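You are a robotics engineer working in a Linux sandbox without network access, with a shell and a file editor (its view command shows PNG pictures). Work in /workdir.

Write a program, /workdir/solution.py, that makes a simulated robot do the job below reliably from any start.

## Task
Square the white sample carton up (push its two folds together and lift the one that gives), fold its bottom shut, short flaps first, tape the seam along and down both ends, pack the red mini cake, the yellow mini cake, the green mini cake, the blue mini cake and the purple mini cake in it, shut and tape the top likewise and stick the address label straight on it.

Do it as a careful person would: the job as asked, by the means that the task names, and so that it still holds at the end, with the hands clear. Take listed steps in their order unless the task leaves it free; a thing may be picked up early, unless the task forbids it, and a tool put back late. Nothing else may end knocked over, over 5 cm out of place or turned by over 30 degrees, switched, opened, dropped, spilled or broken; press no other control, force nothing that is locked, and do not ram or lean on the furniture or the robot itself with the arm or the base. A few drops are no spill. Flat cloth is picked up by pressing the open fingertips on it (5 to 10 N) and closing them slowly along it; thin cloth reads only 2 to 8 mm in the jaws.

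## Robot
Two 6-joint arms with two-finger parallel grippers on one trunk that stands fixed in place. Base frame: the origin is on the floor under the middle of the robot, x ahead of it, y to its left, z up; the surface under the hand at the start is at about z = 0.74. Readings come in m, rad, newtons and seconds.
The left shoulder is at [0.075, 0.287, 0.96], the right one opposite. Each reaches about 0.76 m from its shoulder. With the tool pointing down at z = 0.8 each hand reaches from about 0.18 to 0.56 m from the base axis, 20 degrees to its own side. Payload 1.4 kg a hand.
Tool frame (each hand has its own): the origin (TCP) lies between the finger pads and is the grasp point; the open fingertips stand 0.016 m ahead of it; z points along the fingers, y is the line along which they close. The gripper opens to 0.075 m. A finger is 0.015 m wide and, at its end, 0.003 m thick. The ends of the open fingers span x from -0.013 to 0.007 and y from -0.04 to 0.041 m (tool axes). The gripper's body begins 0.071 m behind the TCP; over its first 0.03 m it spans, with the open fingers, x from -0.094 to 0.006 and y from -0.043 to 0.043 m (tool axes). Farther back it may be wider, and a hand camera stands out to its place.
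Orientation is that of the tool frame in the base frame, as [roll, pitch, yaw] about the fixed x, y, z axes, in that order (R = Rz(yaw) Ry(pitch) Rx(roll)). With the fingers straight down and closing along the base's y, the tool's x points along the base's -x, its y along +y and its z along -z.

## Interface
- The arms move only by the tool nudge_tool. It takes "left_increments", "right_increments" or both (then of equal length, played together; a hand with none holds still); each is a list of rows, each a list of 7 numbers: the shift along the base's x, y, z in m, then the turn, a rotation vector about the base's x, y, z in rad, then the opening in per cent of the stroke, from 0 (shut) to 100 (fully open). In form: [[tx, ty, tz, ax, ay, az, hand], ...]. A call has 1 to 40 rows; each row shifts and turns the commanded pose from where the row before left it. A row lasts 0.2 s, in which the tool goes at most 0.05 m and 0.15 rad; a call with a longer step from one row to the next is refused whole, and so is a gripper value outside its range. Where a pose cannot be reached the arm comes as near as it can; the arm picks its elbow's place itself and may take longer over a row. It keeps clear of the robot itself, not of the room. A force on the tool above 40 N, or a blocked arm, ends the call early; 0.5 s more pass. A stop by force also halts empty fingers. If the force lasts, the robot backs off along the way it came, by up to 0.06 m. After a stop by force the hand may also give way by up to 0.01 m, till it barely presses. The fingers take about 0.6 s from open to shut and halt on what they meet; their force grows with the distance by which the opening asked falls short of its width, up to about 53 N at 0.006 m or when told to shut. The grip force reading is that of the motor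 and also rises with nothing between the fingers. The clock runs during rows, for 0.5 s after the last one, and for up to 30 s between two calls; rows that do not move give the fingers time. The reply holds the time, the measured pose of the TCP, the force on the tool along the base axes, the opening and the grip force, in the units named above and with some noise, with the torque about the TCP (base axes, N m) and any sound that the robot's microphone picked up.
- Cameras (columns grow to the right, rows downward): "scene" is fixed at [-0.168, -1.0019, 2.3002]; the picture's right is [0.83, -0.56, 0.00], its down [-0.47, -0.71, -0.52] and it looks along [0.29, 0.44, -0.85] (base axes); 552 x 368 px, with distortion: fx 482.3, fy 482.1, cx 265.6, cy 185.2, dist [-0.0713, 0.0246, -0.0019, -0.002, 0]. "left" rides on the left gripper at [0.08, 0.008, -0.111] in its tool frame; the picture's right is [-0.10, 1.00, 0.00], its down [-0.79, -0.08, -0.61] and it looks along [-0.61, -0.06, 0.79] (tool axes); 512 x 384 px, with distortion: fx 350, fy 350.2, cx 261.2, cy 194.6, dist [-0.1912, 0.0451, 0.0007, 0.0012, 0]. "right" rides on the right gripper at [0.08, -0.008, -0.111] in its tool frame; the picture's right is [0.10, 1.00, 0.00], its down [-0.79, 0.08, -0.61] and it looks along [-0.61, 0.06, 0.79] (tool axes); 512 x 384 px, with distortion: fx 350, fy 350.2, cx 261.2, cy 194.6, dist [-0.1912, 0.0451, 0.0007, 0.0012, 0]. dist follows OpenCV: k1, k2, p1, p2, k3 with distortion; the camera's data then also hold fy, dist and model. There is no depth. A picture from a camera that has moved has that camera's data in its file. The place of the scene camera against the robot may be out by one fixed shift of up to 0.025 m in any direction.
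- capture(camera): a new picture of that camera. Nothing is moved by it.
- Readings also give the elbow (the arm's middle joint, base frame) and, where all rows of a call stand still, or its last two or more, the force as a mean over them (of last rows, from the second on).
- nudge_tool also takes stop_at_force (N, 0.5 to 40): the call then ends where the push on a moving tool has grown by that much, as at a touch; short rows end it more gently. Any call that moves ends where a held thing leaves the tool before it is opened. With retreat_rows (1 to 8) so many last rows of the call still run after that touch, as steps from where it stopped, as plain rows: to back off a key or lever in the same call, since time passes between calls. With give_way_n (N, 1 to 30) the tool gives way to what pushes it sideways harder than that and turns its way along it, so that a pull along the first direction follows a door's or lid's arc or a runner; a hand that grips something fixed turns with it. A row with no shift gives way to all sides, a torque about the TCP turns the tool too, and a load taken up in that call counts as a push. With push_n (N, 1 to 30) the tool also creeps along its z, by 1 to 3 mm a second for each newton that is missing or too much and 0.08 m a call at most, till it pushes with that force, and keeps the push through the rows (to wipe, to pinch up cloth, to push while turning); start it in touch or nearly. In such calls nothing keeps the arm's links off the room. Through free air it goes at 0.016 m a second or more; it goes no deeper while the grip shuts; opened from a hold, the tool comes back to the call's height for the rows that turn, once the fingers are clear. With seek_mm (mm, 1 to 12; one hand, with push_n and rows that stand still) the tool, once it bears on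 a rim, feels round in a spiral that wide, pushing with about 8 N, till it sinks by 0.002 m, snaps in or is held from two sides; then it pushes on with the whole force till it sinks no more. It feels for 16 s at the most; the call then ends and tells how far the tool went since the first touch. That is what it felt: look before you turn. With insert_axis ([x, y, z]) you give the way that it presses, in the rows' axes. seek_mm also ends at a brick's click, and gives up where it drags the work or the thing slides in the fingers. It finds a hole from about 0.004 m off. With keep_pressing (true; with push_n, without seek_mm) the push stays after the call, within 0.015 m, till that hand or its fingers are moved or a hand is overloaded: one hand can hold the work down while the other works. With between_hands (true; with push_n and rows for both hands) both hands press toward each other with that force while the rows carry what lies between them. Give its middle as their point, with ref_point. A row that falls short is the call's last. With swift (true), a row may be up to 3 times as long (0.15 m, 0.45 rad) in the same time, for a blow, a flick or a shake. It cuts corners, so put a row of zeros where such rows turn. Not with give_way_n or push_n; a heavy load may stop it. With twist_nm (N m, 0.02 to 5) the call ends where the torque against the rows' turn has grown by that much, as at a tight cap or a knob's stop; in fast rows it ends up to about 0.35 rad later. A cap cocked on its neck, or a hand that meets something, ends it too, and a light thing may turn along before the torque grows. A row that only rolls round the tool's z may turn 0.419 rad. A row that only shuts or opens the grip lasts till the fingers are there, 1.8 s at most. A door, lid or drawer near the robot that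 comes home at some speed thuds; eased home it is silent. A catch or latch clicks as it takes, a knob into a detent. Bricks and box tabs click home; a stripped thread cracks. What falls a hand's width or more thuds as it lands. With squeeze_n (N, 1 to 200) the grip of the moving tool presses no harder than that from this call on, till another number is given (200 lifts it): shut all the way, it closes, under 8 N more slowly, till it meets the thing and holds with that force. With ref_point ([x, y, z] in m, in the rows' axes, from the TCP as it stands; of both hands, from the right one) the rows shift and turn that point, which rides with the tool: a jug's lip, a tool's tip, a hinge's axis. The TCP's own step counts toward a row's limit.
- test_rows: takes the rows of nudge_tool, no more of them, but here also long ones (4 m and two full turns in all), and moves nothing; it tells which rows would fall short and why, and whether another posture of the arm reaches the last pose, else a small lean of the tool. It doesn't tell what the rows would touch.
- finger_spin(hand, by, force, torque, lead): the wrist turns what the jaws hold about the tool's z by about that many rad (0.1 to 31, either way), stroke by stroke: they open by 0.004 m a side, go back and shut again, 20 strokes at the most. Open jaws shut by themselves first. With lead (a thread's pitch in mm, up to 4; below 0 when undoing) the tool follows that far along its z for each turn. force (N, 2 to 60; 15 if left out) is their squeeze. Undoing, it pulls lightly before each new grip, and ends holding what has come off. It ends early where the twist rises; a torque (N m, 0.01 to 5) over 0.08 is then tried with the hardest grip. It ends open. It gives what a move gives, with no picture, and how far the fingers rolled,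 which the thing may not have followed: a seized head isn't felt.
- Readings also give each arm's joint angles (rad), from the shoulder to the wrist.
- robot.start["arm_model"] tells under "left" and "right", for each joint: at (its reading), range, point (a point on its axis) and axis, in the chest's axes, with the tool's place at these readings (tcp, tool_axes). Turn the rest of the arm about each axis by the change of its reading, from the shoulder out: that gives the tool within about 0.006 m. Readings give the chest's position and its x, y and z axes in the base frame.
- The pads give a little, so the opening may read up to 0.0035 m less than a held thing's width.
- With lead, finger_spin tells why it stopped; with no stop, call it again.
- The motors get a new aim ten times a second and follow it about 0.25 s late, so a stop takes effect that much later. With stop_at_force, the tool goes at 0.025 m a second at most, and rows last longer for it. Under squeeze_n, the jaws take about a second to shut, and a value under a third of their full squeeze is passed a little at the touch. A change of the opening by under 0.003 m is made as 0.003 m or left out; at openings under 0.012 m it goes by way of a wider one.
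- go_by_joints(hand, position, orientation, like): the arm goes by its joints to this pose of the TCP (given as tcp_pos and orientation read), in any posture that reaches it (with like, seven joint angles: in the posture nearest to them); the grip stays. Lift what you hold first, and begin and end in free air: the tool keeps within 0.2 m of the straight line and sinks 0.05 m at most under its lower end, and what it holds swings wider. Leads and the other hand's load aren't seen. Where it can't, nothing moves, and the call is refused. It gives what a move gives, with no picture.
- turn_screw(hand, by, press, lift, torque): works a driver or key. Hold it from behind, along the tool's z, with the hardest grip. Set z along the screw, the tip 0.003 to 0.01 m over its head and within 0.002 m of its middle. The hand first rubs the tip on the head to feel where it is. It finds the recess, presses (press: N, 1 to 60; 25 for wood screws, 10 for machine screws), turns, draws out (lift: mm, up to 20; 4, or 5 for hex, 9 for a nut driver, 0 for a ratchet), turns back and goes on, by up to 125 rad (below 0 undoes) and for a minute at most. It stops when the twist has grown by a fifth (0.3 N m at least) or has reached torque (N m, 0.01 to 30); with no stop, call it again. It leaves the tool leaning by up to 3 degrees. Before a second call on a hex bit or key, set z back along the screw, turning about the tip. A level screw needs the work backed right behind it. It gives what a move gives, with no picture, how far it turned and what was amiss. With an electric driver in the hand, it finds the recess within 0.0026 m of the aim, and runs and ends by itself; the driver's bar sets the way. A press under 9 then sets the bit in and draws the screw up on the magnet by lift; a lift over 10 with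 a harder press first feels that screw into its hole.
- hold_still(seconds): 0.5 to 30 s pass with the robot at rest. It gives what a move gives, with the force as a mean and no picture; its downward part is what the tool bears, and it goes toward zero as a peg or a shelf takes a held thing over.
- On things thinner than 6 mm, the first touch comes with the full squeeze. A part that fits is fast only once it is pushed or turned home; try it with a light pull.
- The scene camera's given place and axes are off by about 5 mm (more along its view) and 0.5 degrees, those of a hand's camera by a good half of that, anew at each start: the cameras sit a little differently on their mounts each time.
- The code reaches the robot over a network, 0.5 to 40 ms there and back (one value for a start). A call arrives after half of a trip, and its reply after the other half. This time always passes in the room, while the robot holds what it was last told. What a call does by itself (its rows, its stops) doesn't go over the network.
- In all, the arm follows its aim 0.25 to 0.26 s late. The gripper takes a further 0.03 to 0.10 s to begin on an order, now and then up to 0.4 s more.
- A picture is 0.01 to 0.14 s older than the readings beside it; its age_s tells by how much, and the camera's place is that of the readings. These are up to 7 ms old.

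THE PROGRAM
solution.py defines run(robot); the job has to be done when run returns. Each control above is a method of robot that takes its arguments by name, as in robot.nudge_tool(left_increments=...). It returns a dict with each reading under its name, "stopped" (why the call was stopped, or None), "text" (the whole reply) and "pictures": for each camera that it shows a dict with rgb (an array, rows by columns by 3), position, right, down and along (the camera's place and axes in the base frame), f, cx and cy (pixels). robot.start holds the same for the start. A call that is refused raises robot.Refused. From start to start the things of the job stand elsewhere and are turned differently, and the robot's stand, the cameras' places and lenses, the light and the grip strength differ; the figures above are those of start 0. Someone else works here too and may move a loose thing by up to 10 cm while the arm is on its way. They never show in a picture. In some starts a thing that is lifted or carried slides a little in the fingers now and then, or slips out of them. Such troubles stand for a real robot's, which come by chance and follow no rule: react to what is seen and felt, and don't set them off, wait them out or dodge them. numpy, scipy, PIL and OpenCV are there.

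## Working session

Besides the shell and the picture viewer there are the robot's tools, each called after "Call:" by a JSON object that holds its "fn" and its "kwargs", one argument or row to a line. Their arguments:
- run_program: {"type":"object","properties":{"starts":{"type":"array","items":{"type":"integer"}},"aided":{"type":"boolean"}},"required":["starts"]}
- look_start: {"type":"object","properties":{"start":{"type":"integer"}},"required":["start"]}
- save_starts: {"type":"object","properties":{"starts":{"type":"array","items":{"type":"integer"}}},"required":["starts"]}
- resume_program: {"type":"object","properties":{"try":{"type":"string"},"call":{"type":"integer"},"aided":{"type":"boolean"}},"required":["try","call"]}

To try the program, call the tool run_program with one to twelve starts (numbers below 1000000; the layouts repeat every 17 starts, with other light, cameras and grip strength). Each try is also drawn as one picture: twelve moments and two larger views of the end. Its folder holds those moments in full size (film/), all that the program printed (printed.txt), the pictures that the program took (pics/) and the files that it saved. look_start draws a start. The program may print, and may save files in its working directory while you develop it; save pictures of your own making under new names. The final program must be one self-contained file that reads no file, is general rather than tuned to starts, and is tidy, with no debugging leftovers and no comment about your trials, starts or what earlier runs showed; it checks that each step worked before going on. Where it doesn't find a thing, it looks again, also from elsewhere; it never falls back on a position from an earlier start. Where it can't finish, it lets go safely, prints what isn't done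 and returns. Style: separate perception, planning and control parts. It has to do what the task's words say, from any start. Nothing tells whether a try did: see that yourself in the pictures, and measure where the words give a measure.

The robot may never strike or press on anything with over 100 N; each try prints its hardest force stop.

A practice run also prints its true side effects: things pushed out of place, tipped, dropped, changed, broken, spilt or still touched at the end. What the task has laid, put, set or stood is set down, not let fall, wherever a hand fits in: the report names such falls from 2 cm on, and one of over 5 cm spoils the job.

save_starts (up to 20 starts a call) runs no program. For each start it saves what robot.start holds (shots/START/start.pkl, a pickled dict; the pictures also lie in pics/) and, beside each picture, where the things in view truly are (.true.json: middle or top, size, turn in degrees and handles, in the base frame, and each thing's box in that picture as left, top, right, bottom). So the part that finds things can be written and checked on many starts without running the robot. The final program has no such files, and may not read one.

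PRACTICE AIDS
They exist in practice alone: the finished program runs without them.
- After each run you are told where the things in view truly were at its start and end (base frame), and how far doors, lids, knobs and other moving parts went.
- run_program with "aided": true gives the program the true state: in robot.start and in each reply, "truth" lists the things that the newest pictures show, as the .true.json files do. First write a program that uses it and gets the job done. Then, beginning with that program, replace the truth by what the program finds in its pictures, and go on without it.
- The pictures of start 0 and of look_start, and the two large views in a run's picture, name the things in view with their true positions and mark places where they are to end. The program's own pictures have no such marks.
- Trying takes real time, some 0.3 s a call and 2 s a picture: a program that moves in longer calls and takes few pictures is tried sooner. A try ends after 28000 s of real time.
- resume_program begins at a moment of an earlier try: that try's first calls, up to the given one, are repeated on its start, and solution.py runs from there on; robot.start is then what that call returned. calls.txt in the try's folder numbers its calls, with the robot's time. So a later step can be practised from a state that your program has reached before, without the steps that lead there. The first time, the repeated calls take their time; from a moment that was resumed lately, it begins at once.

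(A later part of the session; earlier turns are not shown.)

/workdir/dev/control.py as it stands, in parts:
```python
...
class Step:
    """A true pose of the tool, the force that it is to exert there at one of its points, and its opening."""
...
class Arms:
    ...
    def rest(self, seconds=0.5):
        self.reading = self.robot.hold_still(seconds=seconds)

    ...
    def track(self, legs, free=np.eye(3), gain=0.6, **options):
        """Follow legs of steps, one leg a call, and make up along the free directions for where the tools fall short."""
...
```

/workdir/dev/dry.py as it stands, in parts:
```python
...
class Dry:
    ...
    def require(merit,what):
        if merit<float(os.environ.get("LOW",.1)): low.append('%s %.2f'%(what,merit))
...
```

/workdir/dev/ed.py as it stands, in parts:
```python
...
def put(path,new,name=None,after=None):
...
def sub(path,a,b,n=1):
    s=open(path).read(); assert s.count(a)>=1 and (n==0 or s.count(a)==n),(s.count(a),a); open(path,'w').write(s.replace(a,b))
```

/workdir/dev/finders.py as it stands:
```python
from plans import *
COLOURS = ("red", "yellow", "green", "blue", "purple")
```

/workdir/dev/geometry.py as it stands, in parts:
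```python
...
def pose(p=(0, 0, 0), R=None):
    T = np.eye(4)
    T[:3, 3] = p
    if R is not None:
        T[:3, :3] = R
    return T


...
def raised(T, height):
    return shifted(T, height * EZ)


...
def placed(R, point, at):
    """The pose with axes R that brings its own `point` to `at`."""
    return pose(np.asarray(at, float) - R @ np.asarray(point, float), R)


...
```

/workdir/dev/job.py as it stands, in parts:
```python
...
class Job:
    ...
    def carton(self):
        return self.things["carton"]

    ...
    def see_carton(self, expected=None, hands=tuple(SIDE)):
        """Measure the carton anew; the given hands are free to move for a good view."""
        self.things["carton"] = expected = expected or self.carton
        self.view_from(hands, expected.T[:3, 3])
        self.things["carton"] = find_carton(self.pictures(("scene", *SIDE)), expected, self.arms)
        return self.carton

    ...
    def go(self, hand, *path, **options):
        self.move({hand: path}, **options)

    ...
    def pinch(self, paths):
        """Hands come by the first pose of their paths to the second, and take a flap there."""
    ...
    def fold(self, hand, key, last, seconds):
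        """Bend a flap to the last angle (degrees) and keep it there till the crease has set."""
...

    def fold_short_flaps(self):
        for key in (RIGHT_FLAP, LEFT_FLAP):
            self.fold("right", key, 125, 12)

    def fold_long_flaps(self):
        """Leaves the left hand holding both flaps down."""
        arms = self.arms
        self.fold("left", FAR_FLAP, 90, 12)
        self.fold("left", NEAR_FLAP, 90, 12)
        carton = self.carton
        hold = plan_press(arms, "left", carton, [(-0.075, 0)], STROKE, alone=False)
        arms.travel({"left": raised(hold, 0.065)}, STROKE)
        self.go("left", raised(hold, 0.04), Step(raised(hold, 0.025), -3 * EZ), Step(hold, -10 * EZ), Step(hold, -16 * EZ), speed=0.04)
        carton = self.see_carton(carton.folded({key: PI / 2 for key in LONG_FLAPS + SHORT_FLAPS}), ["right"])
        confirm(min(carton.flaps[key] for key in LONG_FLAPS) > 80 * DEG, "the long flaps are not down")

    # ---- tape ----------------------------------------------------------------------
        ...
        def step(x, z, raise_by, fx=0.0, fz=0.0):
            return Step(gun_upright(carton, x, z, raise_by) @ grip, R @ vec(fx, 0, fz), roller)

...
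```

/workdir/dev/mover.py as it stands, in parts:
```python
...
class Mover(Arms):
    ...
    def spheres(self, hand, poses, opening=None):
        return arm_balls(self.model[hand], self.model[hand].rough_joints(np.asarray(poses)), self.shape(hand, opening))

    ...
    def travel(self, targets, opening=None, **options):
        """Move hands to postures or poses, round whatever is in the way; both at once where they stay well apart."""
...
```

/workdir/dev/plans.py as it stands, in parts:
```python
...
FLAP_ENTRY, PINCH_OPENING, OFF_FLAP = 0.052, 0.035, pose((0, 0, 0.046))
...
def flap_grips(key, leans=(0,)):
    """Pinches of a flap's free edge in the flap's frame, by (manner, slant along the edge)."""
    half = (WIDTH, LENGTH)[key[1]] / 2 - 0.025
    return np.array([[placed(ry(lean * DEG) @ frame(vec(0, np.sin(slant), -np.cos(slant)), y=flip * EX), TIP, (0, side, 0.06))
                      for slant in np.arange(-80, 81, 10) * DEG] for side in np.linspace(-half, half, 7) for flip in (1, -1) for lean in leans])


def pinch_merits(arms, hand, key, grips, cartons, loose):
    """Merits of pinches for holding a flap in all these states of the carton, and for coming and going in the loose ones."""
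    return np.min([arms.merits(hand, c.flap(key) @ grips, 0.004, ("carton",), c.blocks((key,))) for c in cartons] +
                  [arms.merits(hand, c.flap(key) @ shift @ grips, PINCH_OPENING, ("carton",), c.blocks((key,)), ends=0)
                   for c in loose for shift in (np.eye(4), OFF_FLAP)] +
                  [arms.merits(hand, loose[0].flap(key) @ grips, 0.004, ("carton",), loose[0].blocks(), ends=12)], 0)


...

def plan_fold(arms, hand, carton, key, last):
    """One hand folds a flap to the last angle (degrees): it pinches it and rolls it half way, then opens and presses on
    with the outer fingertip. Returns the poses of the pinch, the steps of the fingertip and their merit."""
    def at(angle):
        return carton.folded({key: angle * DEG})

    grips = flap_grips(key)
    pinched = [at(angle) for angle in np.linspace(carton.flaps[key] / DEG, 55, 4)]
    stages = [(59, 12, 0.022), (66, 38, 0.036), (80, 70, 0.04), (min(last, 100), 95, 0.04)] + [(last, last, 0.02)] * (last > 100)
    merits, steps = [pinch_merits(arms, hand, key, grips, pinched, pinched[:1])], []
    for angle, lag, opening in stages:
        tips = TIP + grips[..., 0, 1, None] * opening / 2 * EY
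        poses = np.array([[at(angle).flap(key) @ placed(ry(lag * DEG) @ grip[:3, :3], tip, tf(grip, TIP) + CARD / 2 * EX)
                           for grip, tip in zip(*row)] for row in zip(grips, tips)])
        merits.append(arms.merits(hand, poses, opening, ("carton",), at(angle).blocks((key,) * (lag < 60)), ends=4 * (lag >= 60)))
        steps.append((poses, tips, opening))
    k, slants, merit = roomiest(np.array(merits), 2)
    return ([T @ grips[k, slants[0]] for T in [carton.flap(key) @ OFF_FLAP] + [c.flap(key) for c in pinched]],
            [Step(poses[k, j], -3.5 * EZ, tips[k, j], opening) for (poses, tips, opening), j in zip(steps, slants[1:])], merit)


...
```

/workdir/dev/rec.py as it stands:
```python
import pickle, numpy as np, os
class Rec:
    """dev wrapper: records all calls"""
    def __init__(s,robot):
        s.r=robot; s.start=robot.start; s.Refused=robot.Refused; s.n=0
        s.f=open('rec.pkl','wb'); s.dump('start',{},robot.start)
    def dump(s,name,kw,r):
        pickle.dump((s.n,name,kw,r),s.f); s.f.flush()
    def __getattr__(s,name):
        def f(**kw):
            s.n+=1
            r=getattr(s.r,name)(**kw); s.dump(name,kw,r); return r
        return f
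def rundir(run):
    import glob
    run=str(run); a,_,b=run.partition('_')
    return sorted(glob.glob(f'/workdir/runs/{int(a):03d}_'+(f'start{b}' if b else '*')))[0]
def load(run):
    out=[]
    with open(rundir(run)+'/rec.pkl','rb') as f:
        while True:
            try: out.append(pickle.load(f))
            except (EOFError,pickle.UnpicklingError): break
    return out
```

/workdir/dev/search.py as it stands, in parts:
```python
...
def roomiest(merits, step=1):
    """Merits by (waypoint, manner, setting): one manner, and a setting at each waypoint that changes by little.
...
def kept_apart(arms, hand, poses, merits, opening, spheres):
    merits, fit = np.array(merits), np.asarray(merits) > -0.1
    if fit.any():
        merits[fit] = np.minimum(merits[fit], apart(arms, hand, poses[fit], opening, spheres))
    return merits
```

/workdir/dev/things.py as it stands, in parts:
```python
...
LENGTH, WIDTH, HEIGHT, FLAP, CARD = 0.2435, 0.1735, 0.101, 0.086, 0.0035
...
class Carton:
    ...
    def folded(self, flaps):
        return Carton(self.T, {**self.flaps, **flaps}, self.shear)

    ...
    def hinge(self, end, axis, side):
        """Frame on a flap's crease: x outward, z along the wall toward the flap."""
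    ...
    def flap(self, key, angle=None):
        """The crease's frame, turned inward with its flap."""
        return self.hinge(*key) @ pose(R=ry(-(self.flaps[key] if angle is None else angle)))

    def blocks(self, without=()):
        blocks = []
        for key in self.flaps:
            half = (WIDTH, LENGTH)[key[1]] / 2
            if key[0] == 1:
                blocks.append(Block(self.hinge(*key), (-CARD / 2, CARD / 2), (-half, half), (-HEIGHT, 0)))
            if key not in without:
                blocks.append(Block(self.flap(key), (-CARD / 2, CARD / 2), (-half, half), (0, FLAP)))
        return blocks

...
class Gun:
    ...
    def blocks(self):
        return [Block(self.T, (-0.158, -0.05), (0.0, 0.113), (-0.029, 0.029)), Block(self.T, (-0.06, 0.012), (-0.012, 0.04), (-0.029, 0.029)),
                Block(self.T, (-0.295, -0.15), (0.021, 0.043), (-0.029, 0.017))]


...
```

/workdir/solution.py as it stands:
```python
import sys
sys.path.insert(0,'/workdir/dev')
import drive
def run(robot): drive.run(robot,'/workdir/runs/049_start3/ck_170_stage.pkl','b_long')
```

```bash
cd /workdir/dev && cat drive.py dbg.py go.sh sl.sh trace.py search.py && grep -n "^def \|^class \|^[A-Z_, ]* = " geometry.py
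```

```text
"""dev driver: truth-backed finders, checkpoints, dry world"""
import glob, time, copy
import job as J
from job import *
from lab import Lab, log, pickle, os, sys, traceback
from lab2 import true_carton
np.set_printoptions(precision=3,suppress=True,linewidth=200)
EDGE={3:.22,11:.33,15:.17,10:.25}
def relabel(c,guess):
    best=None
    for s in ((1,1,1),(1,-1,-1),(-1,1,-1),(-1,-1,1)):
        T=c.T@pose(R=np.diag(s).astype(float)); score=np.trace(T[:3,:3].T@guess.T[:3,:3])
        if best is None or score>best[0]: best=(score,Carton(T,{(e*s[2],a,d*s[a]):v for (e,a,d),v in c.flaps.items()},c.shear*s[2]))
    return best[1]
def truth_carton(truth):
    """frame with z toward the top end"""
    loc={'left':-EX,'right':EX,'front':EY,'back':-EY}
    shear=(90-truth.get('right wall',truth.get('left wall'))['now'])*DEG; best=None
    for sh in (shear,-shear):
        c=Carton(np.eye(4),None,sh); P=[];Q=[]
        for k,t in truth.items():
            w=k.split()
            if k=='carton': P.append(c.hinge(1,1,1)[:3,3]*vec(1,1,0)); Q.append(t['centre'])
            elif w[-1]=='flap':
                key=(1 if w[1]=='top' else -1,int(w[0] in('front','back')),int(loc[w[0]].sum())); P.append(c.hinge(*key)[:3,3]); Q.append(t['pivot']); c.flaps[key]=t['now']*DEG
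            elif w[-1]=='wall': P.append(c.hinge(1,int(w[0]=='back'),int(loc[w[0]].sum()))[:3,3]*vec(1,1,0)); Q.append(t['centre'])
        P,Q=np.array(P),np.array(Q); R,e=Rotation.align_vectors(Q-Q.mean(0),P-P.mean(0)); R=R.as_matrix(); c.T=pose(Q.mean(0)-R@P.mean(0),R)
        if best is None or e<best[0]: best=(e,c)
    return best[1],best[0]
def show(c):
    f=lambda e:' '.join('%d'%round(c.flaps[(e,)+k[1:]]/DEG) for k in (LEFT_FLAP,RIGHT_FLAP,NEAR_FLAP,FAR_FLAP))
    return 'at %s yaw %.1f z%s shear %.1f LRNF %s / %s'%(c.T[:3,3],azimuth(c.T[:3,0])/DEG,c.T[:3,2].round(2),c.shear/DEG,f(1),f(-1))
def cake_colours(views,cakes):
    hues=dict(red=0,yellow=25,green=52,blue=112,purple=142); S=np.zeros((len(cakes),5))
    for v in views:
        hsv=cv2.cvtColor(v.rgb,cv2.COLOR_RGB2HSV).astype(float)
        for i,t in enumerate(cakes):
            uv=v.project(np.array([vec(*t['centre'])+.016*heading(a)+.015*EZ for a in range(6)]))
            for u,w in uv[v.shows(uv)].astype(int):
                if hsv[w,u,1]>130 and hsv[w,u,2]>40: S[i]+=[abs(wrap(hsv[w,u,0]-h,180))<12 for h in hues.values()]
    from scipy.optimize import linear_sum_assignment
    return {COLOURS[j]:cakes[i] for i,j in zip(*linear_sum_assignment(-S))}
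class Truth:
    def __init__(s,lab,start): s.r=lab; s.start=start
    def keep(s,kind,views,expected,true,**k):
        pickle.dump(dict(kind=kind,views=views,expected=expected,true=true,n=s.r.n,**k),open('see_%03d_%s.pkl'%(s.r.n,kind),'wb'))
    def gun(s): t=s.r.truth['red tape gun']; return Gun.lying_at(t['centre'],t['yaw']*DEG)
    def feeder(s): t=s.r.truth['address label']; return Feeder(pose(t['centre'],rz((t['yaw']+90)*DEG)))
    def find_things(s,views,scene):
        c=truth_carton(s.r.truth)[0]; c=relabel(c,Carton(pose(R=lying(-PI/2)))); c=lying_carton(*footing(c),FLAT)
        d=dict(bench=Bench(on_table((EDGE[s.start],-.2)),.5),feeder=s.feeder(),gun=s.gun(),carton=c)
        d.update({k:Cake(on_table(t['centre'])) for k,t in cake_colours(views,list(s.r.all_cakes.values())).items()})
        s.keep('things',views+[scene],None,d); return d
    def find_carton(s,views,expected,arms):
        fresh={k:t for k,t in s.r.truth.items() if t['n']>s.r.n-len(views)}
        c,e=truth_carton({**{k:t for k,t in s.r.truth.items() if 'wall' in k and not any('wall' in f for f in fresh)},**fresh})
        for k,t in s.r.truth.items():
            w=k.split()
            if w[-1]=='flap': c.flaps[(1 if w[1]=='top' else -1,int(w[0] in('front','back')),1 if w[0] in('right','front') else -1)]=t['now']*DEG
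        c=relabel(c,expected); log('SEE',s.r.n,show(c),'off',(difference(expected.T,c.T)*np.r_[[1000]*3,[1/DEG]*3]).round(),'fit %.4f'%e)
        s.keep('carton',views,expected,c,arms=[arms.spheres(h,arms.where(h),arms.width(h)) for h in SIDE],things=dict(arms.things)); return c
    def find_cake(s,views,name,expected):
        t=min(s.r.cakes,key=lambda t:norm(t['centre']-expected.T[:3,3])); c=Cake(on_table(t['centre'])); log('CAKE',s.r.n,name,t['centre'],(c.T-expected.T)[:2,3])
        s.keep('cake',views,expected,c,name=name); return c
    def find_gun(s,views,expected): g=s.gun(); log('GUN',s.r.n,difference(expected.T,g.T)); s.keep('gun',views,expected,g); return g
    def find_feeder(s,views,expected): g=s.feeder(); s.keep('feeder',views,expected,g); return g
    def install(s):
        for n in dir(s):
            if n.startswith('find_'): setattr(J,n,getattr(s,n))
def steps():
    close=lambda end:[(end+'_spread',Job.spread),(end+'_short',Job.fold_short_flaps),(end+'_long',Job.fold_long_flaps),(end+'_tape',Job.tape)]
    return ([('survey',Job.survey),('room',Job.make_room),('square',Job.square),('stand',lambda j:j.stand_up(HEIGHT/2+FLAP)),('stage',Job.stage_gun)]+close('b')
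        +[('lay',Job.lay_down),('stand2',lambda j:j.stand_up(TOP))]+close('t')[:1]+[(c,lambda j,c=c:j.pack(c)) for c in COLOURS]+close('t')[1:]
        +[('label',Job.stick_label),('home',Job.return_gun)])
def checkpoint(job,lab,name,tag=''):
    a=job.arms; d={k:v for k,v in a.__dict__.items() if k not in('robot','reading')}
    pickle.dump(dict(name=name,arms=d,job={k:v for k,v in job.__dict__.items() if k not in('arms','things')},n=lab.n,truth=lab.truth,cakes=lab.cakes,all_cakes=lab.all_cakes,
        reading={k:v for k,v in a.reading.items() if k!='pictures'}),open('ck_%03d_%s%s.pkl'%(lab.n,name,tag),'wb'))
    log('CK',lab.n,name,'t=%.0f'%a.reading['time'])
def load_checkpoint(job,lab,f):
    d=pickle.load(open(f,'rb')); job.arms.__dict__.update(d['arms']); job.arms.reading=d['reading']; job.things=job.arms.things; job.things.pop('fixed',0); job.things.update(table=TABLE,trunk=TRUNK); job.__dict__.update(d['job']); job.last=d['name']
    lab.n,lab.truth,lab.cakes,lab.all_cakes=d['n'],d['truth'],d['cakes'],d['all_cakes']; return d['name']
def play(job,lab,after,until):
    todo=steps(); names=[n for n,_ in todo]
    for name,f in todo[names.index(after)+1 if after else 0:names.index(until)+1 if until else None]:
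        f(job); checkpoint(job,lab,name); job.last=name
def run(robot,ck=None,until=None):
    lab=Lab(robot); start=int(os.getcwd().split('start')[-1]); Truth(lab,start%17).install()
    if ck:
        class S: start=pickle.load(open(ck,'rb'))['reading']
        job=Job(S); job.arms.robot=lab; after=load_checkpoint(job,lab,ck)
    else: job,after=Job(lab),None
    try: play(job,lab,after,until)
    except Exception as e:
        log(traceback.format_exc()); print('FAILED',lab.n,e)
        checkpoint(job,lab,getattr(job,'last',after),'_failed')
        for c in ('scene','left','right'): job.arms.look(c)
        log('END',show(relabel(truth_carton(lab.truth)[0],job.carton)))
from dry import *
def ck(pattern):
    f=sorted(glob.glob('/workdir/runs/'+pattern))[-1]
    d=Dry(pickle.load(open(f,'rb'))['reading']); job=Job(d); load_checkpoint(job,d,f); d.T=dict(job.arms.aim); return job
def att(T):
    z=T[:3,2]; a=azimuth(z); p=np.arcsin(-z[2]); R=(rz(a)@ry(p-PI/2)@FINGERS_DOWN).T@T[:3,:3]
    return tuple(round(x/DEG) for x in (a,p,azimuth(R[:,0])))
def why(arms,hand,T,opening=None,carton=None,skip=(),ends=2):
    m=arms.model[hand]; q=m.rough_joints(T); M=np.minimum(q-JOINT_LOW,JOINT_HIGH-q); M[2]=min(M[2],.6*(q[2]-ELBOW_STRAIGHT-.2))
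    S=arms.shape(hand,opening)[ends:]; C,R=arm_balls(m,q,S); w=[]
    for name,t in arms.things.items():
        bl=(carton or t).blocks(skip) if name=='carton' else t.blocks()
        D=np.array([b.distance(C[0])-R for b in bl]); k,j=np.unravel_index(D.argmin(),D.shape); w.append((D.min(),'%s%d/b%d'%(name,k,j+ends)))
    w.append((Room(m,S,[Block(np.eye(4),(5,6),(5,6),(5,6))]).clearance(q)[0],'self'))
    return '%s %s J%d %.2f '%(tf(T,TIP),att(T),M.argmin()+1,M.min())+' '.join('%s %.0f'%(n,1000*d) for d,n in sorted(w)[:2])
#!/bin/bash
# go.sh [checkpoint-glob] [until]: write the dev stub
ck=None; [ -n "$1" ] && [ "$1" != - ] && ck="'$(ls /workdir/runs/$1 | tail -1)'"
un=None; [ -n "$2" ] && un="'$2'"
printf "import sys\nsys.path.insert(0,'/workdir/dev')\nimport drive\ndef run(robot): drive.run(robot,$ck,$un)\n" > /workdir/solution.py; tail -1 /workdir/solution.py
#!/bin/bash
# short log
sed 's/array//g; s/np.float64//g; s/kw=[0-9.]* //; s/rw=[0-9.]* //; s/  */ /g; s/\[ /[/g; s/(\[/[/g; s/\])/]/g' /workdir/runs/$(printf %03d $1)_start${2:-*}/log.txt | cut -c1-${3:-190}
"""python trace.py RUN_START first last : per-call tips and true carton"""
from drive import *
from rec import load, rundir
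run,a,b=sys.argv[1],int(sys.argv[2]),int(sys.argv[3])
cks=sorted(glob.glob(rundir(run)+'/ck_*.pkl') or glob.glob('/workdir/runs/*_start%s/ck_*survey.pkl'%run.split('_')[1])); d=pickle.load(open(cks[-1],'rb')); M=d['arms']['model']
guess=None; tr={}
for m in M.values(): m.load=(0.,vec(0,0,0))
for n,name,kw,r in load(run):
    now={t['name'].replace('white sample ','').replace('carton ',''):t for t in r.get('truth',[])}; tr.update(now)
    if not a<=n<=b or name not in('nudge_tool','hold_still'): continue
    s=''
    try:
        c,e=truth_carton({**{k:t for k,t in tr.items() if k=='left wall' and not any(f in now for f in('left wall','right wall'))},**now})
        for k,t in tr.items():
            w=k.split()
            if w[-1]=='flap': c.flaps[(1 if w[1]=='top' else -1,int(w[0] in('front','back')),1 if w[0] in('right','front') else -1)]=t['now']*DEG
        if guess is None: guess=Carton(pose(R=lying(-PI/2) if abs(c.T[2,2])<.7 else rz(-PI/2)))
        guess=c=relabel(c,guess); s=show(c).replace('at ','')+(' x^%.0f'%(np.arcsin(c.T[2,0])/DEG))
    except Exception as e: pass
    out='%d %s %s'%(n,' '.join('%s%s%s w%.0f'%(h[0],'*' if h+'_increments' in kw else '',(tf(M[h].true_pose(np.delete(r[h+'_joint angles'],2)),TIP)*1000).round().astype(int),1000*r[h+'_grip_width']) for h in SIDE),s)
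    print(' '.join((out+' '+str(r['stopped'] or '')+' '+str(r.get('heard') or '')).split()).replace('[ ','[').replace(' ]',']'))
from things import *


def roomiest(merits, step=1):
    """Merits by (waypoint, manner, setting): one manner, and a setting at each waypoint that changes by little.
    Returns the manner, the settings and their least merit."""
    cost = np.exp(-np.clip(merits, -0.5, 0.5) / 0.06)
    settings = np.arange(merits.shape[2])
    change = np.abs(settings[:, None] - settings)
    change = np.where(change > step, 1e9, 0.003 * change ** 2)
    total, came_from = cost[0], []
    for row in cost[1:]:
        options = total[:, None, :] + change
        came_from.append(options.argmin(2))
        total = options.min(2) + row
    manner, setting = np.unravel_index(total.argmin(), total.shape)
    chosen = [setting]
    for back in came_from[::-1]:
        chosen.insert(0, back[manner, chosen[0]])
    return manner, chosen, float(merits[np.arange(len(chosen)), manner, chosen].min())


ATTITUDES = np.array([rz(a * DEG) @ ry((p - 90) * DEG) @ FINGERS_DOWN @ rz(r * DEG)
                      for p in range(20, 101, 10) for a in range(-105, 106, 15) for r in range(-100, 101, 25)])


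def poses_at(points, attitudes, held=TIP):
    """Poses by (point, attitude) that bring a point of the tool to each of the points."""
    T = np.tile(np.eye(4), (len(points), len(attitudes), 1, 1))
    T[..., :3, :3], T[..., :3, 3] = attitudes, np.asarray(points)[:, None] - attitudes @ held
    return T


def best_pair(arms, poses, merits, opening, count=40):
    """Of each hand's paths, poses by (waypoint, choice), the two that are roomiest together, and their merit."""
    top = {hand: np.argsort(-merits[hand])[:count] for hand in SIDE}
    spheres = {hand: [arms.spheres(hand, poses[hand][:, k], opening) for k in top[hand]] for hand in SIDE}
    found = (-9, 0, 0)
    for i, a in zip(top["left"], spheres["left"]):
        for j, b in zip(top["right"], spheres["right"]):
            own = min(merits["left"][i], merits["right"][j]) + 0.05 * (merits["left"][i] + merits["right"][j])
            if own > found[0]:
                found = max(found, (min(own, 12 * gaps_between(a, b).min()), i, j))
    return {"left": poses["left"][:, found[1]], "right": poses["right"][:, found[2]]}, found[0]


def smoothest(poses, merits, turn=0.45, stiffness=0.3):
    """One of the poses, given by (waypoint, choice), at each waypoint: roomy ones, with small turns between them."""
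    good = [np.argsort(-row)[:400] for row in merits]
    total, came_from = 0, []
    for k, chosen in enumerate(good):
        if k:
            trace = poses[k][chosen, :3, :3].reshape(-1, 9) @ poses[k - 1][good[k - 1], :3, :3].reshape(-1, 9).T
            angle = np.arccos(np.clip((trace - 1) / 2, -1, 1))
            options = total + np.where(angle > turn, 1e9, stiffness * angle ** 2)
            came_from.append(options.argmin(1))
            total = options.min(1)
        total = total + np.exp(-np.clip(merits[k][chosen], -0.5, 0.5) / 0.06)
    picks = [int(total.argmin())]
    for back in came_from[::-1]:
        picks.insert(0, back[picks[0]])
    picks = [chosen[pick] for chosen, pick in zip(good, picks)]
    return [row[k] for row, k in zip(poses, picks)], min(row[k] for row, k in zip(merits, picks)) - 9 * (total.min() > 1e8)


def smoothest_pair(arms, poses, merits, opening, **options):
    """Paths for both hands that also keep them clear of each other."""
    def beside(hand, path):
        return smoothest(poses[hand], [kept_apart(arms, hand, choices, row, opening, arms.spheres(OTHER[hand], [T], opening))
                                       for row, choices, T in zip(merits[hand], poses[hand], path)], **options)

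    results = []
    for hand in SIDE:
        paths, worth = {hand: smoothest(poses[hand], merits[hand], **options)[0]}, {}
        for _ in range(3):
            hand = OTHER[hand]
            paths[hand], worth[hand] = beside(hand, paths[OTHER[hand]])
        results.append((paths, min(worth.values())))
    return max(results, key=lambda result: result[1])


def cone(direction, tilts, around=12, rolls=12):
    """Attitudes whose z leans from a direction by the given angles (degrees)."""
    F = frame(direction, x=vec(0.1, 0.2, 0.3))
    return np.array([F @ rz(a) @ ry(tilt * DEG) @ rz(roll - a) for tilt in tilts
                     for a in np.arange(around if tilt else 1) * 2 * PI / around for roll in np.arange(rolls) * 2 * PI / rolls])


def between(A, B, part):
    return moved(A, difference(A, B) * part)


def along(path, knots):
    """The pose, as a function of a value, on a path whose poses belong to the knots."""
    def at(value):
        place = np.interp(value, knots, range(len(knots))) if knots[0] < knots[-1] else np.interp(-value, -np.array(knots), range(len(knots)))
        k = min(int(place), len(knots) - 2)
        return between(path[k], path[k + 1], place - k)
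    return at


def best(choices, merits, what, enough=0.3, liking=0.0):
    """The choice with the highest merit; among those with enough, the best liked."""
    k = int(np.argmax(np.minimum(merits, enough) + 0.01 * np.asarray(merits) + liking))
    require(merits[k], what)
    return choices[k]


def require(merit, what):
    if merit < -0.04:
        raise Failure("there is no room or reach to %s" % what)


def apart(arms, hand, poses, opening, spheres):
    """Merits of poses for keeping clear of the other arm in all of its given postures."""
    own = arms.spheres(hand, poses, opening)
    return 0.03 + 10 * np.min([gaps_between(own, (centres[None], spheres[1])) for centres in spheres[0]], 0)


def kept_apart(arms, hand, poses, merits, opening, spheres):
    merits, fit = np.array(merits), np.asarray(merits) > -0.1
    if fit.any():
        merits[fit] = np.minimum(merits[fit], apart(arms, hand, poses[fit], opening, spheres))
    return merits
14:PI = np.pi
15:DEG = PI / 180
16:EX, EY, EZ = np.eye(3)
17:TABLE_Z = 0.74
18:SIDE = {"left": 1, "right": -1}
19:OTHER = {"left": "right", "right": "left"}
22:class Failure(Exception):
26:def vec(*values):
30:def norm(v):
34:def unit(v):
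38:def wrap(angle, period=2 * PI):
42:def heading(angle):
46:def azimuth(v):
50:def rx(a):
55:def ry(a):
60:def rz(a):
65:def expm(v):
69:def logm(R):
73:def cross(a, b):
77:def pose(p=(0, 0, 0), R=None):
78:    T = np.eye(4)
85:def inv(T):
89:def tf(T, points):
93:def shifted(T, shift):
97:def raised(T, height):
101:def drawn_back(T, distance):
106:def turned(T, R, about):
111:def frame(z, x=None, y=None):
120:def placed(R, point, at):
125:def difference(A, B):
130:def moved(T, d):
134:JOINT_LOW = vec(-2.583, -1.535, 0.035, -1.535, 0.035, -2.059)
135:JOINT_HIGH = vec(3.019, 2.059, 3.054, 1.535, 3.106, 2.059)
136:ELBOW_STRAIGHT = np.arctan2(0.06, 0.245)
137:TOOL_AXES = np.array([[0, 0, 1.0], [0, 1, 0], [-1, 0, 0]])
138:WRIST_TO_TCP = vec(0.044, 0, 0.1663)
139:FINGERS_DOWN = np.diag([-1.0, 1, -1])
142:def arm_base(hand):
146:def chain(hand, q):
149:    R = rz(s * q[0])
152:    R = R @ ry(q[1])
154:    R = R @ ry(q[2] - PI / 2)
156:    R = R @ ry(q[3])
158:    R = R @ rz(-s * (q[4] - PI / 2)) @ rx(s * q[5]) @ TOOL_AXES
163:def forward(hand, q):
167:def inverse(hand, T):
187:def joint_margin(q):
192:class ArmModel:
194:    SPREAD = np.r_[vec(0.4, 0.7, 0.7, 2.5, 2, 2) * DEG, [0.012] * 3, vec(1, 1.5, 0.7) * DEG, [0.003] * 3, [0.3 * DEG] * 3]
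195:    FLEX = vec(0, 0.05, 0.02, 0.5, 0.8, 0.5) * DEG
196:    PLAY = vec(0, 0, 0, 0.13, 0.07, 0) * DEG
```

```bash
cd /workdir/dev
cat ed.py; cat dry.py | head -70; cat > /tmp/e.py <<'E'
from ed import *
put('plans.py','''def plan_fold(arms, hand, carton, key, last, beside=None):
    """One hand folds a flap to the last angle (degrees): it pinches it and rolls it half way, then opens and presses on
    with the outer fingertip. Returns the poses of the pinch and the steps of the fingertip."""
    def at(angle):
        return carton.folded({key: angle * DEG})

    grips = flap_grips(key)
    pinched = [at(angle) for angle in np.linspace(carton.flaps[key] / DEG, 55, 4)]
    stages = [(59, 12, 0.022), (66, 38, 0.036), (80, 70, 0.04), (min(last, 100), 95, 0.04)] + [(last, last, 0.02)] * (last > 100)
    merits, steps = [pinch_merits(arms, hand, key, grips, pinched, pinched[:1])], []
    for angle, lag, opening in stages:
        tips = TIP + grips[..., 0, 1, None] * opening / 2 * EY
        poses = np.array([[at(angle).flap(key) @ placed(ry(lag * DEG) @ grip[:3, :3], tip, tf(grip, TIP) + CARD / 2 * EX)
                           for grip, tip in zip(*row)] for row in zip(grips, tips)])
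        merits.append(arms.merits(hand, poses, opening, ("carton",), at(angle).blocks((key,) * (lag < 60)), ends=4 * (lag >= 60)))
        steps.append((poses, tips, opening))
    if beside is not None:
        merits[-1] = kept_apart(arms, hand, poses, merits[-1], opening, beside)
    k, slants, merit = roomiest(np.array(merits), 2)
    require(merit, "fold a flap")
    return ([T @ grips[k, slants[0]] for T in [carton.flap(key) @ OFF_FLAP] + [c.flap(key) for c in pinched]],
            [Step(poses[k, j], -3.5 * EZ, tips[k, j], opening) for (poses, tips, opening), j in zip(steps, slants[1:])])
''')
put('plans.py','''def plan_crease(arms, hand, carton, key):
    """Open fingers astride a wall: the inner one presses the folded flap down, then they close on both. Returns the steps."""
    grips, merits, steps = flap_grips(key), [], []
    for angle, gap, force in ((45, 0.02, 0), (75, 0.012, 2), (95, 0.01, 3.5), (115, 0.008, 3.5), (132, 0.002, 4), (148, 0, 3), (160, 0, 2)):
        inner = ry(-angle * DEG) @ vec(CARD / 2, 0, 0.058)
        opening = CARD / 2 + gap - inner[0]
        poses = carton.hinge(*key) @ pose(inner + vec(opening / 2, 0, -0.06)) @ grips
        merits.append(np.minimum(arms.merits(hand, poses, opening, ("carton",), carton.folded({key: PI}).blocks((key,), (key,)), ends=4),
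                                 -0.55 - grips[..., 2, 2]))
        steps.append((poses, force, opening))
    k, (j,), merit = roomiest(np.min(merits, 0)[None])
    require(merit, "crease a flap")
    return [Step(poses[k, j], -force * EZ, opening=opening) for poses, force, opening in steps]
''',after='plan_fold')
sub('things.py','def blocks(self, without=()):\n        blocks = []','def blocks(self, without=(), without_walls=()):\n        blocks = []')
sub('things.py','if key[0] == 1:','if key[0] == 1 and key not in without_walls:')
E
python /tmp/e.py 2>&1 || PYTHONPATH=. python /tmp/e.py
```

```text
"""dev helper: replace whole functions/methods by name"""
import re
def put(path,new,name=None,after=None):
    s=open(path).read(); new=new.strip('\n')+'\n'
    ind=re.match(r' *',new)[0]; own=re.search(r'(?:def|class) (\w+)',new)[1]
    def span(n):
        m=re.search(r'^%s(?:def|class) %s\b'%(ind,n),s,re.M); assert m,n
        e=re.compile(r'\n\n+(?= {0,%d}\S)|\n*\Z'%len(ind)).search(s,m.end()); return m.start(),e.start()+1
    if after: a=b=span(after)[1]; new=('\n' if ind else '\n\n')+new
    else: a,b=span(name or own)
    open(path,'w').write(s[:a]+new+s[b:])
def cut(path,name):
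    s=open(path).read(); m=re.search(r'^( *)(?:def|class) %s\b'%name,s,re.M)
    e=re.compile(r'\n\n+(?= {0,%d}\S)|\n*\Z'%len(m[1])).search(s,m.end()); open(path,'w').write(s[:m.start()]+s[e.end():])
def sub(path,a,b,n=1):
    s=open(path).read(); assert s.count(a)>=1 and (n==0 or s.count(a)==n),(s.count(a),a); open(path,'w').write(s.replace(a,b))
"""dry run of the job against an ideal robot and world: python dry.py LAYOUT|CHECKPOINT [until] [noise]"""
from drive import *
import drive, lab
class Dry:
    class Refused(Exception): pass
    def __init__(s,start):
        s.r={k:v for k,v in start.items() if k!='truth'}; s.r['pictures']=pickle.load(open('/workdir/shots/3/start.pkl','rb'))['pictures']; s.start=s.r; s.t=0; s.n=0
        s.T={h:forward(h,np.delete(s.r[h+'_joint angles'],2)) for h in SIDE}; s.truth={}; s.cakes=[]; s.all_cakes={}
    def reply(s):
        r=dict(s.r); r['stopped']=None; r['text']=''; r['time']=s.t; s.n+=1
        for h in SIDE:
            r[h+'_joint angles']=np.insert(inverse(h,s.T[h]),2,0); r[h+'_tcp_pos']=s.T[h][:3,3]; r[h+'_orientation']=Rotation.from_matrix(s.T[h][:3,:3]).as_euler('xyz')
        return r
    def nudge_tool(s,**k):
        n=0
        for h in SIDE:
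            for row in k.get(h+'_increments',[]):
                assert norm(row[:3])<=.05 and norm(row[3:6])<=.15, row
                s.T[h]=moved(s.T[h],np.array(row[:6]))
            n=max(n,len(k.get(h+'_increments',[])))
        s.t+=n*.2+.5; return s.reply()
    def go_by_joints(s,hand,position,orientation,like=None):
        s.T[hand]=pose(position,Rotation.from_euler('xyz',orientation).as_matrix()); s.t+=2; return s.reply()
    def hold_still(s,seconds): s.t+=seconds; return s.reply()
    def capture(s,camera): return s.reply()
def dry(what,until=None,noise=0.,seed=0,verbose=True):
    os.makedirs('/workdir/tmp/dry',exist_ok=True); os.chdir('/workdir/tmp/dry'); rnd=np.random.default_rng(seed)
    def jitter(c):
        if not noise: return c
        return c.moved_to(turned(shifted(c.T,np.r_[rnd.normal(0,noise*.01,2),0]),rz(rnd.normal(0,noise*3*DEG)),c.T[:3,3]))
    J.find_carton=lambda views,expected,arms: jitter(expected)
    J.find_cake=lambda views,name,expected: expected
    J.find_gun=J.find_feeder=lambda views,expected: expected
    J.confirm=lambda *a: None
    low=[]
    def require(merit,what):
        if merit<float(os.environ.get("LOW",.1)): low.append('%s %.2f'%(what,merit))
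    import search, plans
    J.require=search.require=plans.require=require
    Arms.where=lambda s,h: s.aimed(h) if h in s.goal else s.model[h].true_pose(s.joints(h))
    if isinstance(what,str):
        d=Dry(pickle.load(open(what,'rb'))['reading']); job=Job(d); after=load_checkpoint(job,d,what); d.T=dict(job.arms.aim)
    else:
        d=Dry(pickle.load(open('/workdir/shots/3/start.pkl','rb'))); job=Job(d); job.things.update(what); after='survey'; job.arms.swing({h:[PARK[h]] for h in SIDE})
    todo=steps(); names=[n for n,_ in todo]; out=[]
    for name,f in todo[names.index(after)+1:names.index(until)+1 if until else None]:
        t,c=d.t,time.time(); del low[:]
        try: f(job)
        except Exception as e:
            if verbose: traceback.print_exc()
            out.append('%s FAILED %s %s'%(name,e,low)); print(out[-1]) if verbose else 0; break
        if low: out.append('%s: %s'%(name,'; '.join(low)))
        if verbose: print('%-9s %4.0fs cpu %.1f %s'%(name,d.t-t,time.time()-c,'; '.join(low)),flush=True)
    return job,out,d.t
def layout(s):
    f=glob.glob('/workdir/runs/*_start%d/see_*_things.pkl'%s)
    if f: return pickle.load(open(sorted(f)[-1],'rb'))['true']
    from rec import load
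    class L: truth={}; all_cakes={}; n=0
    for x in load('6_%d'%s):
        for t in x[3].get('truth',[]):
            if t['name']=='mini cake': L.all_cakes[tuple(t['centre'])]=t
            else: L.truth[t['name'].replace('white sample ','').replace('carton ','')]=t
    views,scene,_=pickle.load(open(glob.glob('/workdir/runs/006_start%d/survey.pkl'%s)[0],'rb')); T=Truth(L,s); T.keep=lambda *a:0
    return T.find_things(views,scene)
if __name__=='__main__':
    a=sys.argv[1:]+[None]*3
    job,_,t=dry(layout(int(a[0])) if a[0].isdigit() else a[0],a[1] if a[1]!='-' else None,float(a[2] or 0)); print('total %.0f s'%t)
Traceback (most recent call last):
  File "/tmp/e.py", line 1, in <module>
    from ed import *
ModuleNotFoundError: No module named 'ed'
```

```bash
cd /workdir/dev && cat > /tmp/e.py <<'E'
from ed import *
put('job.py','''    def fold(self, hand, pinched, steps, holding=None):
        """Bend a flap and keep the fingertip on it. The other hand, if it is holding a flap down, leaves when this one takes over."""
        arms = self.arms
        self.pinch({hand: pinched})
        self.go(hand, *[Step(T, -2.5 * EZ) for T in pinched[2:4]], speed=0.07)
        if holding:
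            self.leave_flap(OTHER[hand], holding)
            arms.travel({OTHER[hand]: PARK[OTHER[hand]]})
        self.go(hand, Step(pinched[4], -2.5 * EZ), speed=0.07)
        arms.track([{hand: [step]} for step in steps + steps[-1:]], EZ[None], speed=0.07)

    def leave_flap(self, hand, steps):
        self.go(hand, steps[-2].T, raised(steps[2].T, 0.01), raised(steps[2].T, 0.06), speed=0.08)

    def fold_alone(self, hand, key, last, seconds):
        arms, carton = self.arms, self.carton
        pinched, steps = plan_fold(arms, hand, carton, key, last)
        arms.travel({OTHER[hand]: PARK[OTHER[hand]]})
        self.fold(hand, pinched, steps)
        arms.rest(seconds)
        self.leave_flap(hand, steps)
        self.see_carton(carton.folded({key: 0.64 * (last - 12) * DEG}))

    def crease(self, hand, key, seconds):
        """Bend a flap far beyond level, so that it springs back to level."""
        arms, carton = self.arms, self.carton
        steps = plan_crease(arms, hand, carton, key)
        arms.travel({OTHER[hand]: PARK[OTHER[hand]], hand: raised(steps[0].T, 0.03)}, steps[0].opening)
        arms.track([{hand: [step]} for step in steps[:1] * 2 + steps + steps[-1:]], speed=0.05)
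        arms.rest(seconds)
        self.go(hand, *[Step(step.T, opening=step.opening) for step in steps[-2::-1]], raised(steps[0].T, 0.03), speed=0.06)
        self.see_carton(carton.folded({key: PI / 2}))
''')
put('job.py','''    def fold_short_flaps(self):
        self.fold_alone("right", RIGHT_FLAP, 100, 3)
        self.crease("right", RIGHT_FLAP, 2)

    def fold_far_flap(self):
        """The right hand folds the left short flap and holds it down till the far flap lies over it."""
        arms, carton = self.arms, self.carton
        far = plan_fold(arms, "left", carton.folded({LEFT_FLAP: PI / 2}), FAR_FLAP, 90)
        short = plan_fold(arms, "right", carton, LEFT_FLAP, 100, arms.spheres("left", far[0][:4], PINCH_OPENING))
        arms.travel({"left": PARK["left"]})
        self.fold("right", *short)
        self.fold("left", *far, holding=short[1])
        arms.rest(12)
        self.leave_flap("left", far[1])
        self.see_carton(carton.folded({LEFT_FLAP: 87 * DEG, FAR_FLAP: 50 * DEG}))
''')
sub('job.py','''        self.fold("left", FAR_FLAP, 90, 12)
        self.fold("left", NEAR_FLAP, 90, 12)
''','''        self.fold_alone("left", NEAR_FLAP, 90, 12)
''')
sub('drive.py',"(end+'_long',Job.fold_long_flaps)","(end+'_far',Job.fold_far_flap),(end+'_long',Job.fold_long_flaps)")
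E
PYTHONPATH=. python /tmp/e.py; LOW=.9 python dry.py /workdir/runs/052_start3/ck_184_b_spread.pkl - 2>&1 | tail -30
```

```text
lay         35s cpu 1.2 drag the carton 0.23; look 0.30; look 0.26; lay the carton down 0.34; look 0.59; look 0.23
stand2      20s cpu 0.7 stand the carton up 0.49; look 0.25; look 0.20
t_spread    25s cpu 0.7 spread the long flaps 0.10; look 0.66; look 0.21
red         25s cpu 0.4 pack the red cake 0.15; take the red cake 0.40
Traceback (most recent call last):
  File "/workdir/dev/dry.py", line 48, in dry
    try: f(job)
         ~^^^^^
  File "/workdir/dev/drive.py", line 73, in <lambda>
    +[('lay',Job.lay_down),('stand2',lambda j:j.stand_up(TOP))]+close('t')[:1]+[(c,lambda j,c=c:j.pack(c)) for c in COLOURS]+close('t')[1:]
                                                                                                ~~~~~~^^^
  File "/workdir/dev/job.py", line 430, in pack
    self.set_cake_down("right", poses[tilt], 0.2, 0.066)
    ~~~~~~~~~~~~~~~~~~^^^^^^^^^^^^^^^^^^^^^^^^^^^^^^^^^^
  File "/workdir/dev/job.py", line 98, in set_cake_down
    arms.travel({hand: raised(T, rise)})
    ~~~~~~~~~~~^^^^^^^^^^^^^^^^^^^^^^^^^
  File "/workdir/dev/mover.py", line 76, in travel
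    stop = self.swing(routes, opening, **options)
  File "/workdir/dev/control.py", line 148, in swing
    return self.follow(paths, speed, turn)
           ~~~~~~~~~~~^^^^^^^^^^^^^^^^^^^^
  File "/workdir/dev/control.py", line 123, in follow
    d, sent = difference(a.T, b.T), difference(self.command_for(hand, a), self.command_for(hand, b))
                                                                          ~~~~~~~~~~~~~~~~^^^^^^^^^
  File "/workdir/dev/control.py", line 91, in command_for
    raise Failure("a pose is beyond the reach of the %s arm" % hand)
geometry.Failure: a pose is beyond the reach of the right arm
yellow FAILED a pose is beyond the reach of the right arm ['pack the yellow cake -0.03', 'take the yellow cake 0.31']
total 341 s
```

```bash
cd /workdir/dev && LOW=.9 python dry.py /workdir/runs/052_start3/ck_184_b_spread.pkl b_tape 2>&1 | sed 's/; look [0-9.]*//g' | tail -30; ./go.sh '052_start3/ck_184*' b_long
```

```text
b_short     46s cpu 0.7 fold a flap 0.20; crease a flap 0.15
b_far       54s cpu 0.5 fold a flap 0.26; fold a flap 0.20
b_long      43s cpu 0.4 fold a flap 0.21; press on the carton 0.30
b_tape      85s cpu 0.6 tape the seam 0.24; take the tape gun 0.11; hold the carton 0.28
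total 227 s
def run(robot): drive.run(robot,'/workdir/runs/052_start3/ck_184_b_spread.pkl','b_long')
```

Call:
{"fn": "resume_program", "kwargs": {
  "try": "052_start3",
  "call": 184,
  "aided": true
}}

```text
start 3: the program ran to its end; ended at 449 s after 94 calls; force stops 0; side effects: so carton left top is still touched; so carton front top is still touched; picture: runs/053_start3/film.png
truly, at the start (base frame, m): white sample carton middle [0.372, -0.214, 0.742], turned -88.0 degrees; mini cake middle [0.294, 0.19, 0.76], turned 18.0 degrees; white sample carton inside top [0.327, -0.216, 0.828], turned -88.0 degrees; mini cake middle [0.327, 0.031, 0.76], turned -106.0 degrees; mini cake middle [0.42, -0.016, 0.76], turned -171.0 degrees; mini cake middle [0.541, -0.087, 0.76], turned 9.0 degrees; mini cake middle [0.376, 0.221, 0.76], turned -108.0 degrees; address label middle [0.537, 0.071, 0.815], turned -88.0 degrees; white sample carton left bottom flap middle [0.28, -0.183, 0.749], turned to 0.0 degrees (shut 90.0, open 0.0); white sample carton left wall middle [0.37, -0.179, 0.749], turned to 2.0 degrees (shut 90.0, open 0.0); white sample carton front bottom flap middle [0.278, -0.218, 0.742], turned to 0.0 degrees (shut 90.0, open 0.0); white sample carton left top flap middle [0.46, -0.175, 0.749], turned to 0.0 degrees (shut 90.0, open 0.0); white sample carton front top flap middle [0.465, -0.21, 0.742], turned to 0.0 degrees (shut 90.0, open 0.0); white sample carton back bottom flap middle [0.285, -0.388, 0.752], turned to 0.0 degrees (shut 90.0, open 0.0); white sample carton back wall middle [0.379, -0.384, 0.752], turned to 178.0 degrees (shut 90.0, open 0.0); white sample carton right bottom flap middle [0.29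, -0.423, 0.745], turned to -0.0 degrees (shut 90.0, open 0.0)
truly, at the end (base frame, m): white sample carton middle [0.593, -0.216, 0.916], turned -46.0 degrees; mini cake middle [0.294, 0.19, 0.76], turned 18.0 degrees; mini cake middle [0.327, 0.031, 0.76], turned -106.0 degrees; mini cake middle [0.42, 0.05, 0.76], turned 174.0 degrees; mini cake middle [0.533, -0.017, 0.76], turned 31.0 degrees; address label middle [0.537, 0.071, 0.815], turned -88.0 degrees; white sample carton front top flap middle [0.525, -0.281, 0.913], turned to 2.3 degrees (shut 90.0, open 0.0); white sample carton left top flap middle [0.446, -0.191, 0.828], turned to -0.7 degrees (shut 90.0, open 0.0); white sample carton left wall middle [0.511, -0.129, 0.829], turned to 88.3 degrees (shut 90.0, open 0.0); white sample carton front bottom flap middle [0.661, -0.151, 0.916], turned to 0.5 degrees (shut 90.0, open 0.0); white sample carton left bottom flap middle [0.585, -0.112, 0.83], turned to 64.2 degrees (shut 90.0, open 0.0); white sample carton right bottom flap middle [0.683, -0.242, 0.828], turned to 90.9 degrees (shut 90.0, open 0.0); white sample carton back top flap middle [0.53, -0.283, 0.745], turned to 4.2 degrees (shut 90.0, open 0.0); white sample carton right top flap middle [0.614, -0.367, 0.828], turned to 1.0 degrees (shut 90.0, open 0.0); white sample carton back wall middle [0.597, -0.219, 0.742], turned to 91.7 degrees (shut 90.0, open 0.0); white sample carton right wall middle [0.68, -0.305, 0.829], turned to 88.3 degrees (shut 90.0, open 0.0)
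truly, parts that move: white sample carton left bottom flap turns from 90 (shut) to 0 (open) degrees: 0 at the start, 0 to 102.9 on the way, 64.2 at the end; white sample carton left wall turns from 90 (shut) to 0 (open) degrees: 2 at the start, 2 to 92.2 on the way, 88.3 at the end; white sample carton front bottom flap turns from 90 (shut) to 0 (open) degrees: 0 at the start, -52 to 25.1 on the way, 0.5 at the end; white sample carton left top flap turns from 90 (shut) to 0 (open) degrees: 0 at the start, -0.7 to 2 on the way, -0.7 at the end; white sample carton front top flap turns from 90 (shut) to 0 (open) degrees: 0 at the start, 0 to 6.3 on the way, 2.3 at the end; white sample carton back bottom flap turns from 90 (shut) to 0 (open) degrees: 0 at the start, -52.1 to 50.8 on the way, 8.6 at the end; white sample carton back wall turns from 90 (shut) to 0 (open) degrees: 178 at the start, 87.8 to 178 on the way, 91.7 at the end; white sample carton right bottom flap turns from 90 (shut) to 0 (open) degrees: -0 at the start, -1.1 to 159.2 on the way, 90.9 at the end
FAILED 275 an arm was stopped: stopped in row 11 (left hand): the arm was blocked (hand on something outside); the commanded pose is now the measured one
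```

```bash
cd /workdir/dev && ./sl.sh 53 3 | grep -v "^ " | tail -12; python trace.py 53_3 238 256
```

```text
SEE 203 at [0.432 -0.234 0.876] yaw -59.4 z[0. -0. 1.] shear -0.1 LRNF 0 57 -28 -28 / 1 0 1 2 off [-0. 6. -0. 0. 0. 1.] fit 0.0016
SEE 221 at [0.433 -0.24 0.876] yaw -60.8 z[0. -0. 1.] shear 2.3 LRNF 0 100 -28 -28 / 1 0 1 1 off [2. -7. -0. 0. -0. -1.] fit 0.0012
CK 221 b_short t=342
SEE 253 at [0.427 -0.282 0.876] yaw -47.5 z[0. -0. 1.] shear 2.3 LRNF 77 93 -27 20 / 1 0 2 2 off [-6. -42. 0. -0. -0. 13.] fit 0.0015
CK 253 b_far t=401
SEE 273 at [0.591 -0.204 0.828] yaw -50.5 z[-0.77 -0.64 0. ] shear -2.3 LRNF 1 0 4 1 / 66 91 11 0 off [164. 78. -48. 59. -68. -2.] fit 0.0016
TEXT 275 stopped in row 11 (left hand): the arm was blocked (hand on something outside); the commanded pose is now the measured one
Traceback (most recent call last):
geometry.Failure: an arm was stopped: stopped in row 11 (left hand): the arm was blocked (hand on something outside); the commanded pose is now the measured one

CK 275 b_far t=449
END at [0.595 -0.217 0.829] yaw -46.5 z[-0.72 -0.69 -0.01] shear -1.7 LRNF -1 1 4 2 / 64 91 9 0
238 l*[458 -117 978] w3 r[453 -182 910] w40 [0.471 -0.229 0.876] yaw -54.2 z[0.01 0.02 1.] shear 2.3 LRNF 103 93 -44 25 / 1 0 1 17 x^1
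239 l[450 -124 980] w3 r*[465 -177 992] w40 [0.461 -0.237 0.877] yaw -57.1 z[0. 0. 1.] shear 0.6 LRNF 84 93 -28 27 / 1 0 1 17 x^0
240 l[449 -125 980] w2 r*[249 -459 1061] w40 [0.46 -0.237 0.877] yaw -57.5 z[-0. 0.01 1.] shear 0.6 LRNF 84 93 -28 27 / 1 0 1 6 x^0
241 l*[424 -141 968] w3 r[249 -459 1061] w40 [0.451 -0.242 0.883] yaw -59.1 z[-0.04 0.01 1.] shear 2.3 LRNF 86 93 -28 51 / 1 0 1 4 x^2
242 l*[419 -139 957] w22 r[249 -459 1061] w40 [0.446 -0.244 0.876] yaw -55.0 z[0. -0. 1.] shear 2.3 LRNF 84 93 -28 43 / 1 0 1 4 x^-0
243 l*[414 -142 954] w37 r[249 -459 1061] w40 [0.445 -0.244 0.876] yaw -55.0 z[0. -0. 1.] shear 2.3 LRNF 84 93 -28 40 / 1 0 1 3 x^-0
244 l*[397 -151 929] w40 r[249 -459 1061] w40 [0.428 -0.272 0.876] yaw -46.6 z[-0. -0. 1.] shear 2.3 LRNF 78 93 -27 21 / 1 0 1 1 x^-0
245 l*[397 -148 922] w40 r[249 -459 1061] w40 [0.427 -0.273 0.876] yaw -46.3 z[0. -0. 1.] shear 2.3 LRNF 77 93 -27 20 / 1 0 1 1 x^-0
246 l*[391 -143 916] w40 r[249 -459 1061] w40 [0.427 -0.273 0.876] yaw -46.3 z[0. -0. 1.] shear 2.3 LRNF 77 93 -27 20 / 1 0 1 1 x^-0
247 l[391 -143 917] w40 r[249 -459 1061] w40 [0.427 -0.273 0.876] yaw -46.3 z[0. -0. 1.] shear 2.3 LRNF 77 93 -27 20 / 1 0 1 1 x^-0
248 l*[397 -155 994] w40 r[249 -459 1061] w40 [0.427 -0.282 0.876] yaw -47.6 z[0. -0. 1.] shear 2.3 LRNF 77 93 -27 20 / 1 0 1 2 x^-0
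249 l*[352 -56 1051] w73 r*[283 -317 1089] w75 [0.427 -0.282 0.876] yaw -47.5 z[0. -0. 1.] shear 2.3 LRNF 77 93 -27 20 / 1 0 1 2 x^-0
250 l[352 -56 1050] w73 r[283 -317 1089] w75 [0.427 -0.282 0.876] yaw -47.5 z[0. -0. 1.] shear 2.3 LRNF 77 93 -27 20 / 1 0 1 2 x^-0
254 l[352 -56 1050] w73 r*[246 -458 1059] w75 [0.427 -0.282 0.876] yaw -47.5 z[0. -0. 1.] shear 2.3 LRNF 77 93 -27 20 / 1 0 2 2 x^-0
255 l*[260 -297 1022] w35 r[246 -458 1059] w75 [0.427 -0.282 0.876] yaw -47.5 z[0. -0. 1.] shear 2.3 LRNF 77 93 -27 20 / 1 0 2 2 x^-0
256 l*[275 -287 974] w35 r[246 -458 1059] w75 [0.427 -0.282 0.876] yaw -47.5 z[0. -0. 1.] shear 2.3 LRNF 77 93 -27 20 / 1 0 2 2 x^-0
```

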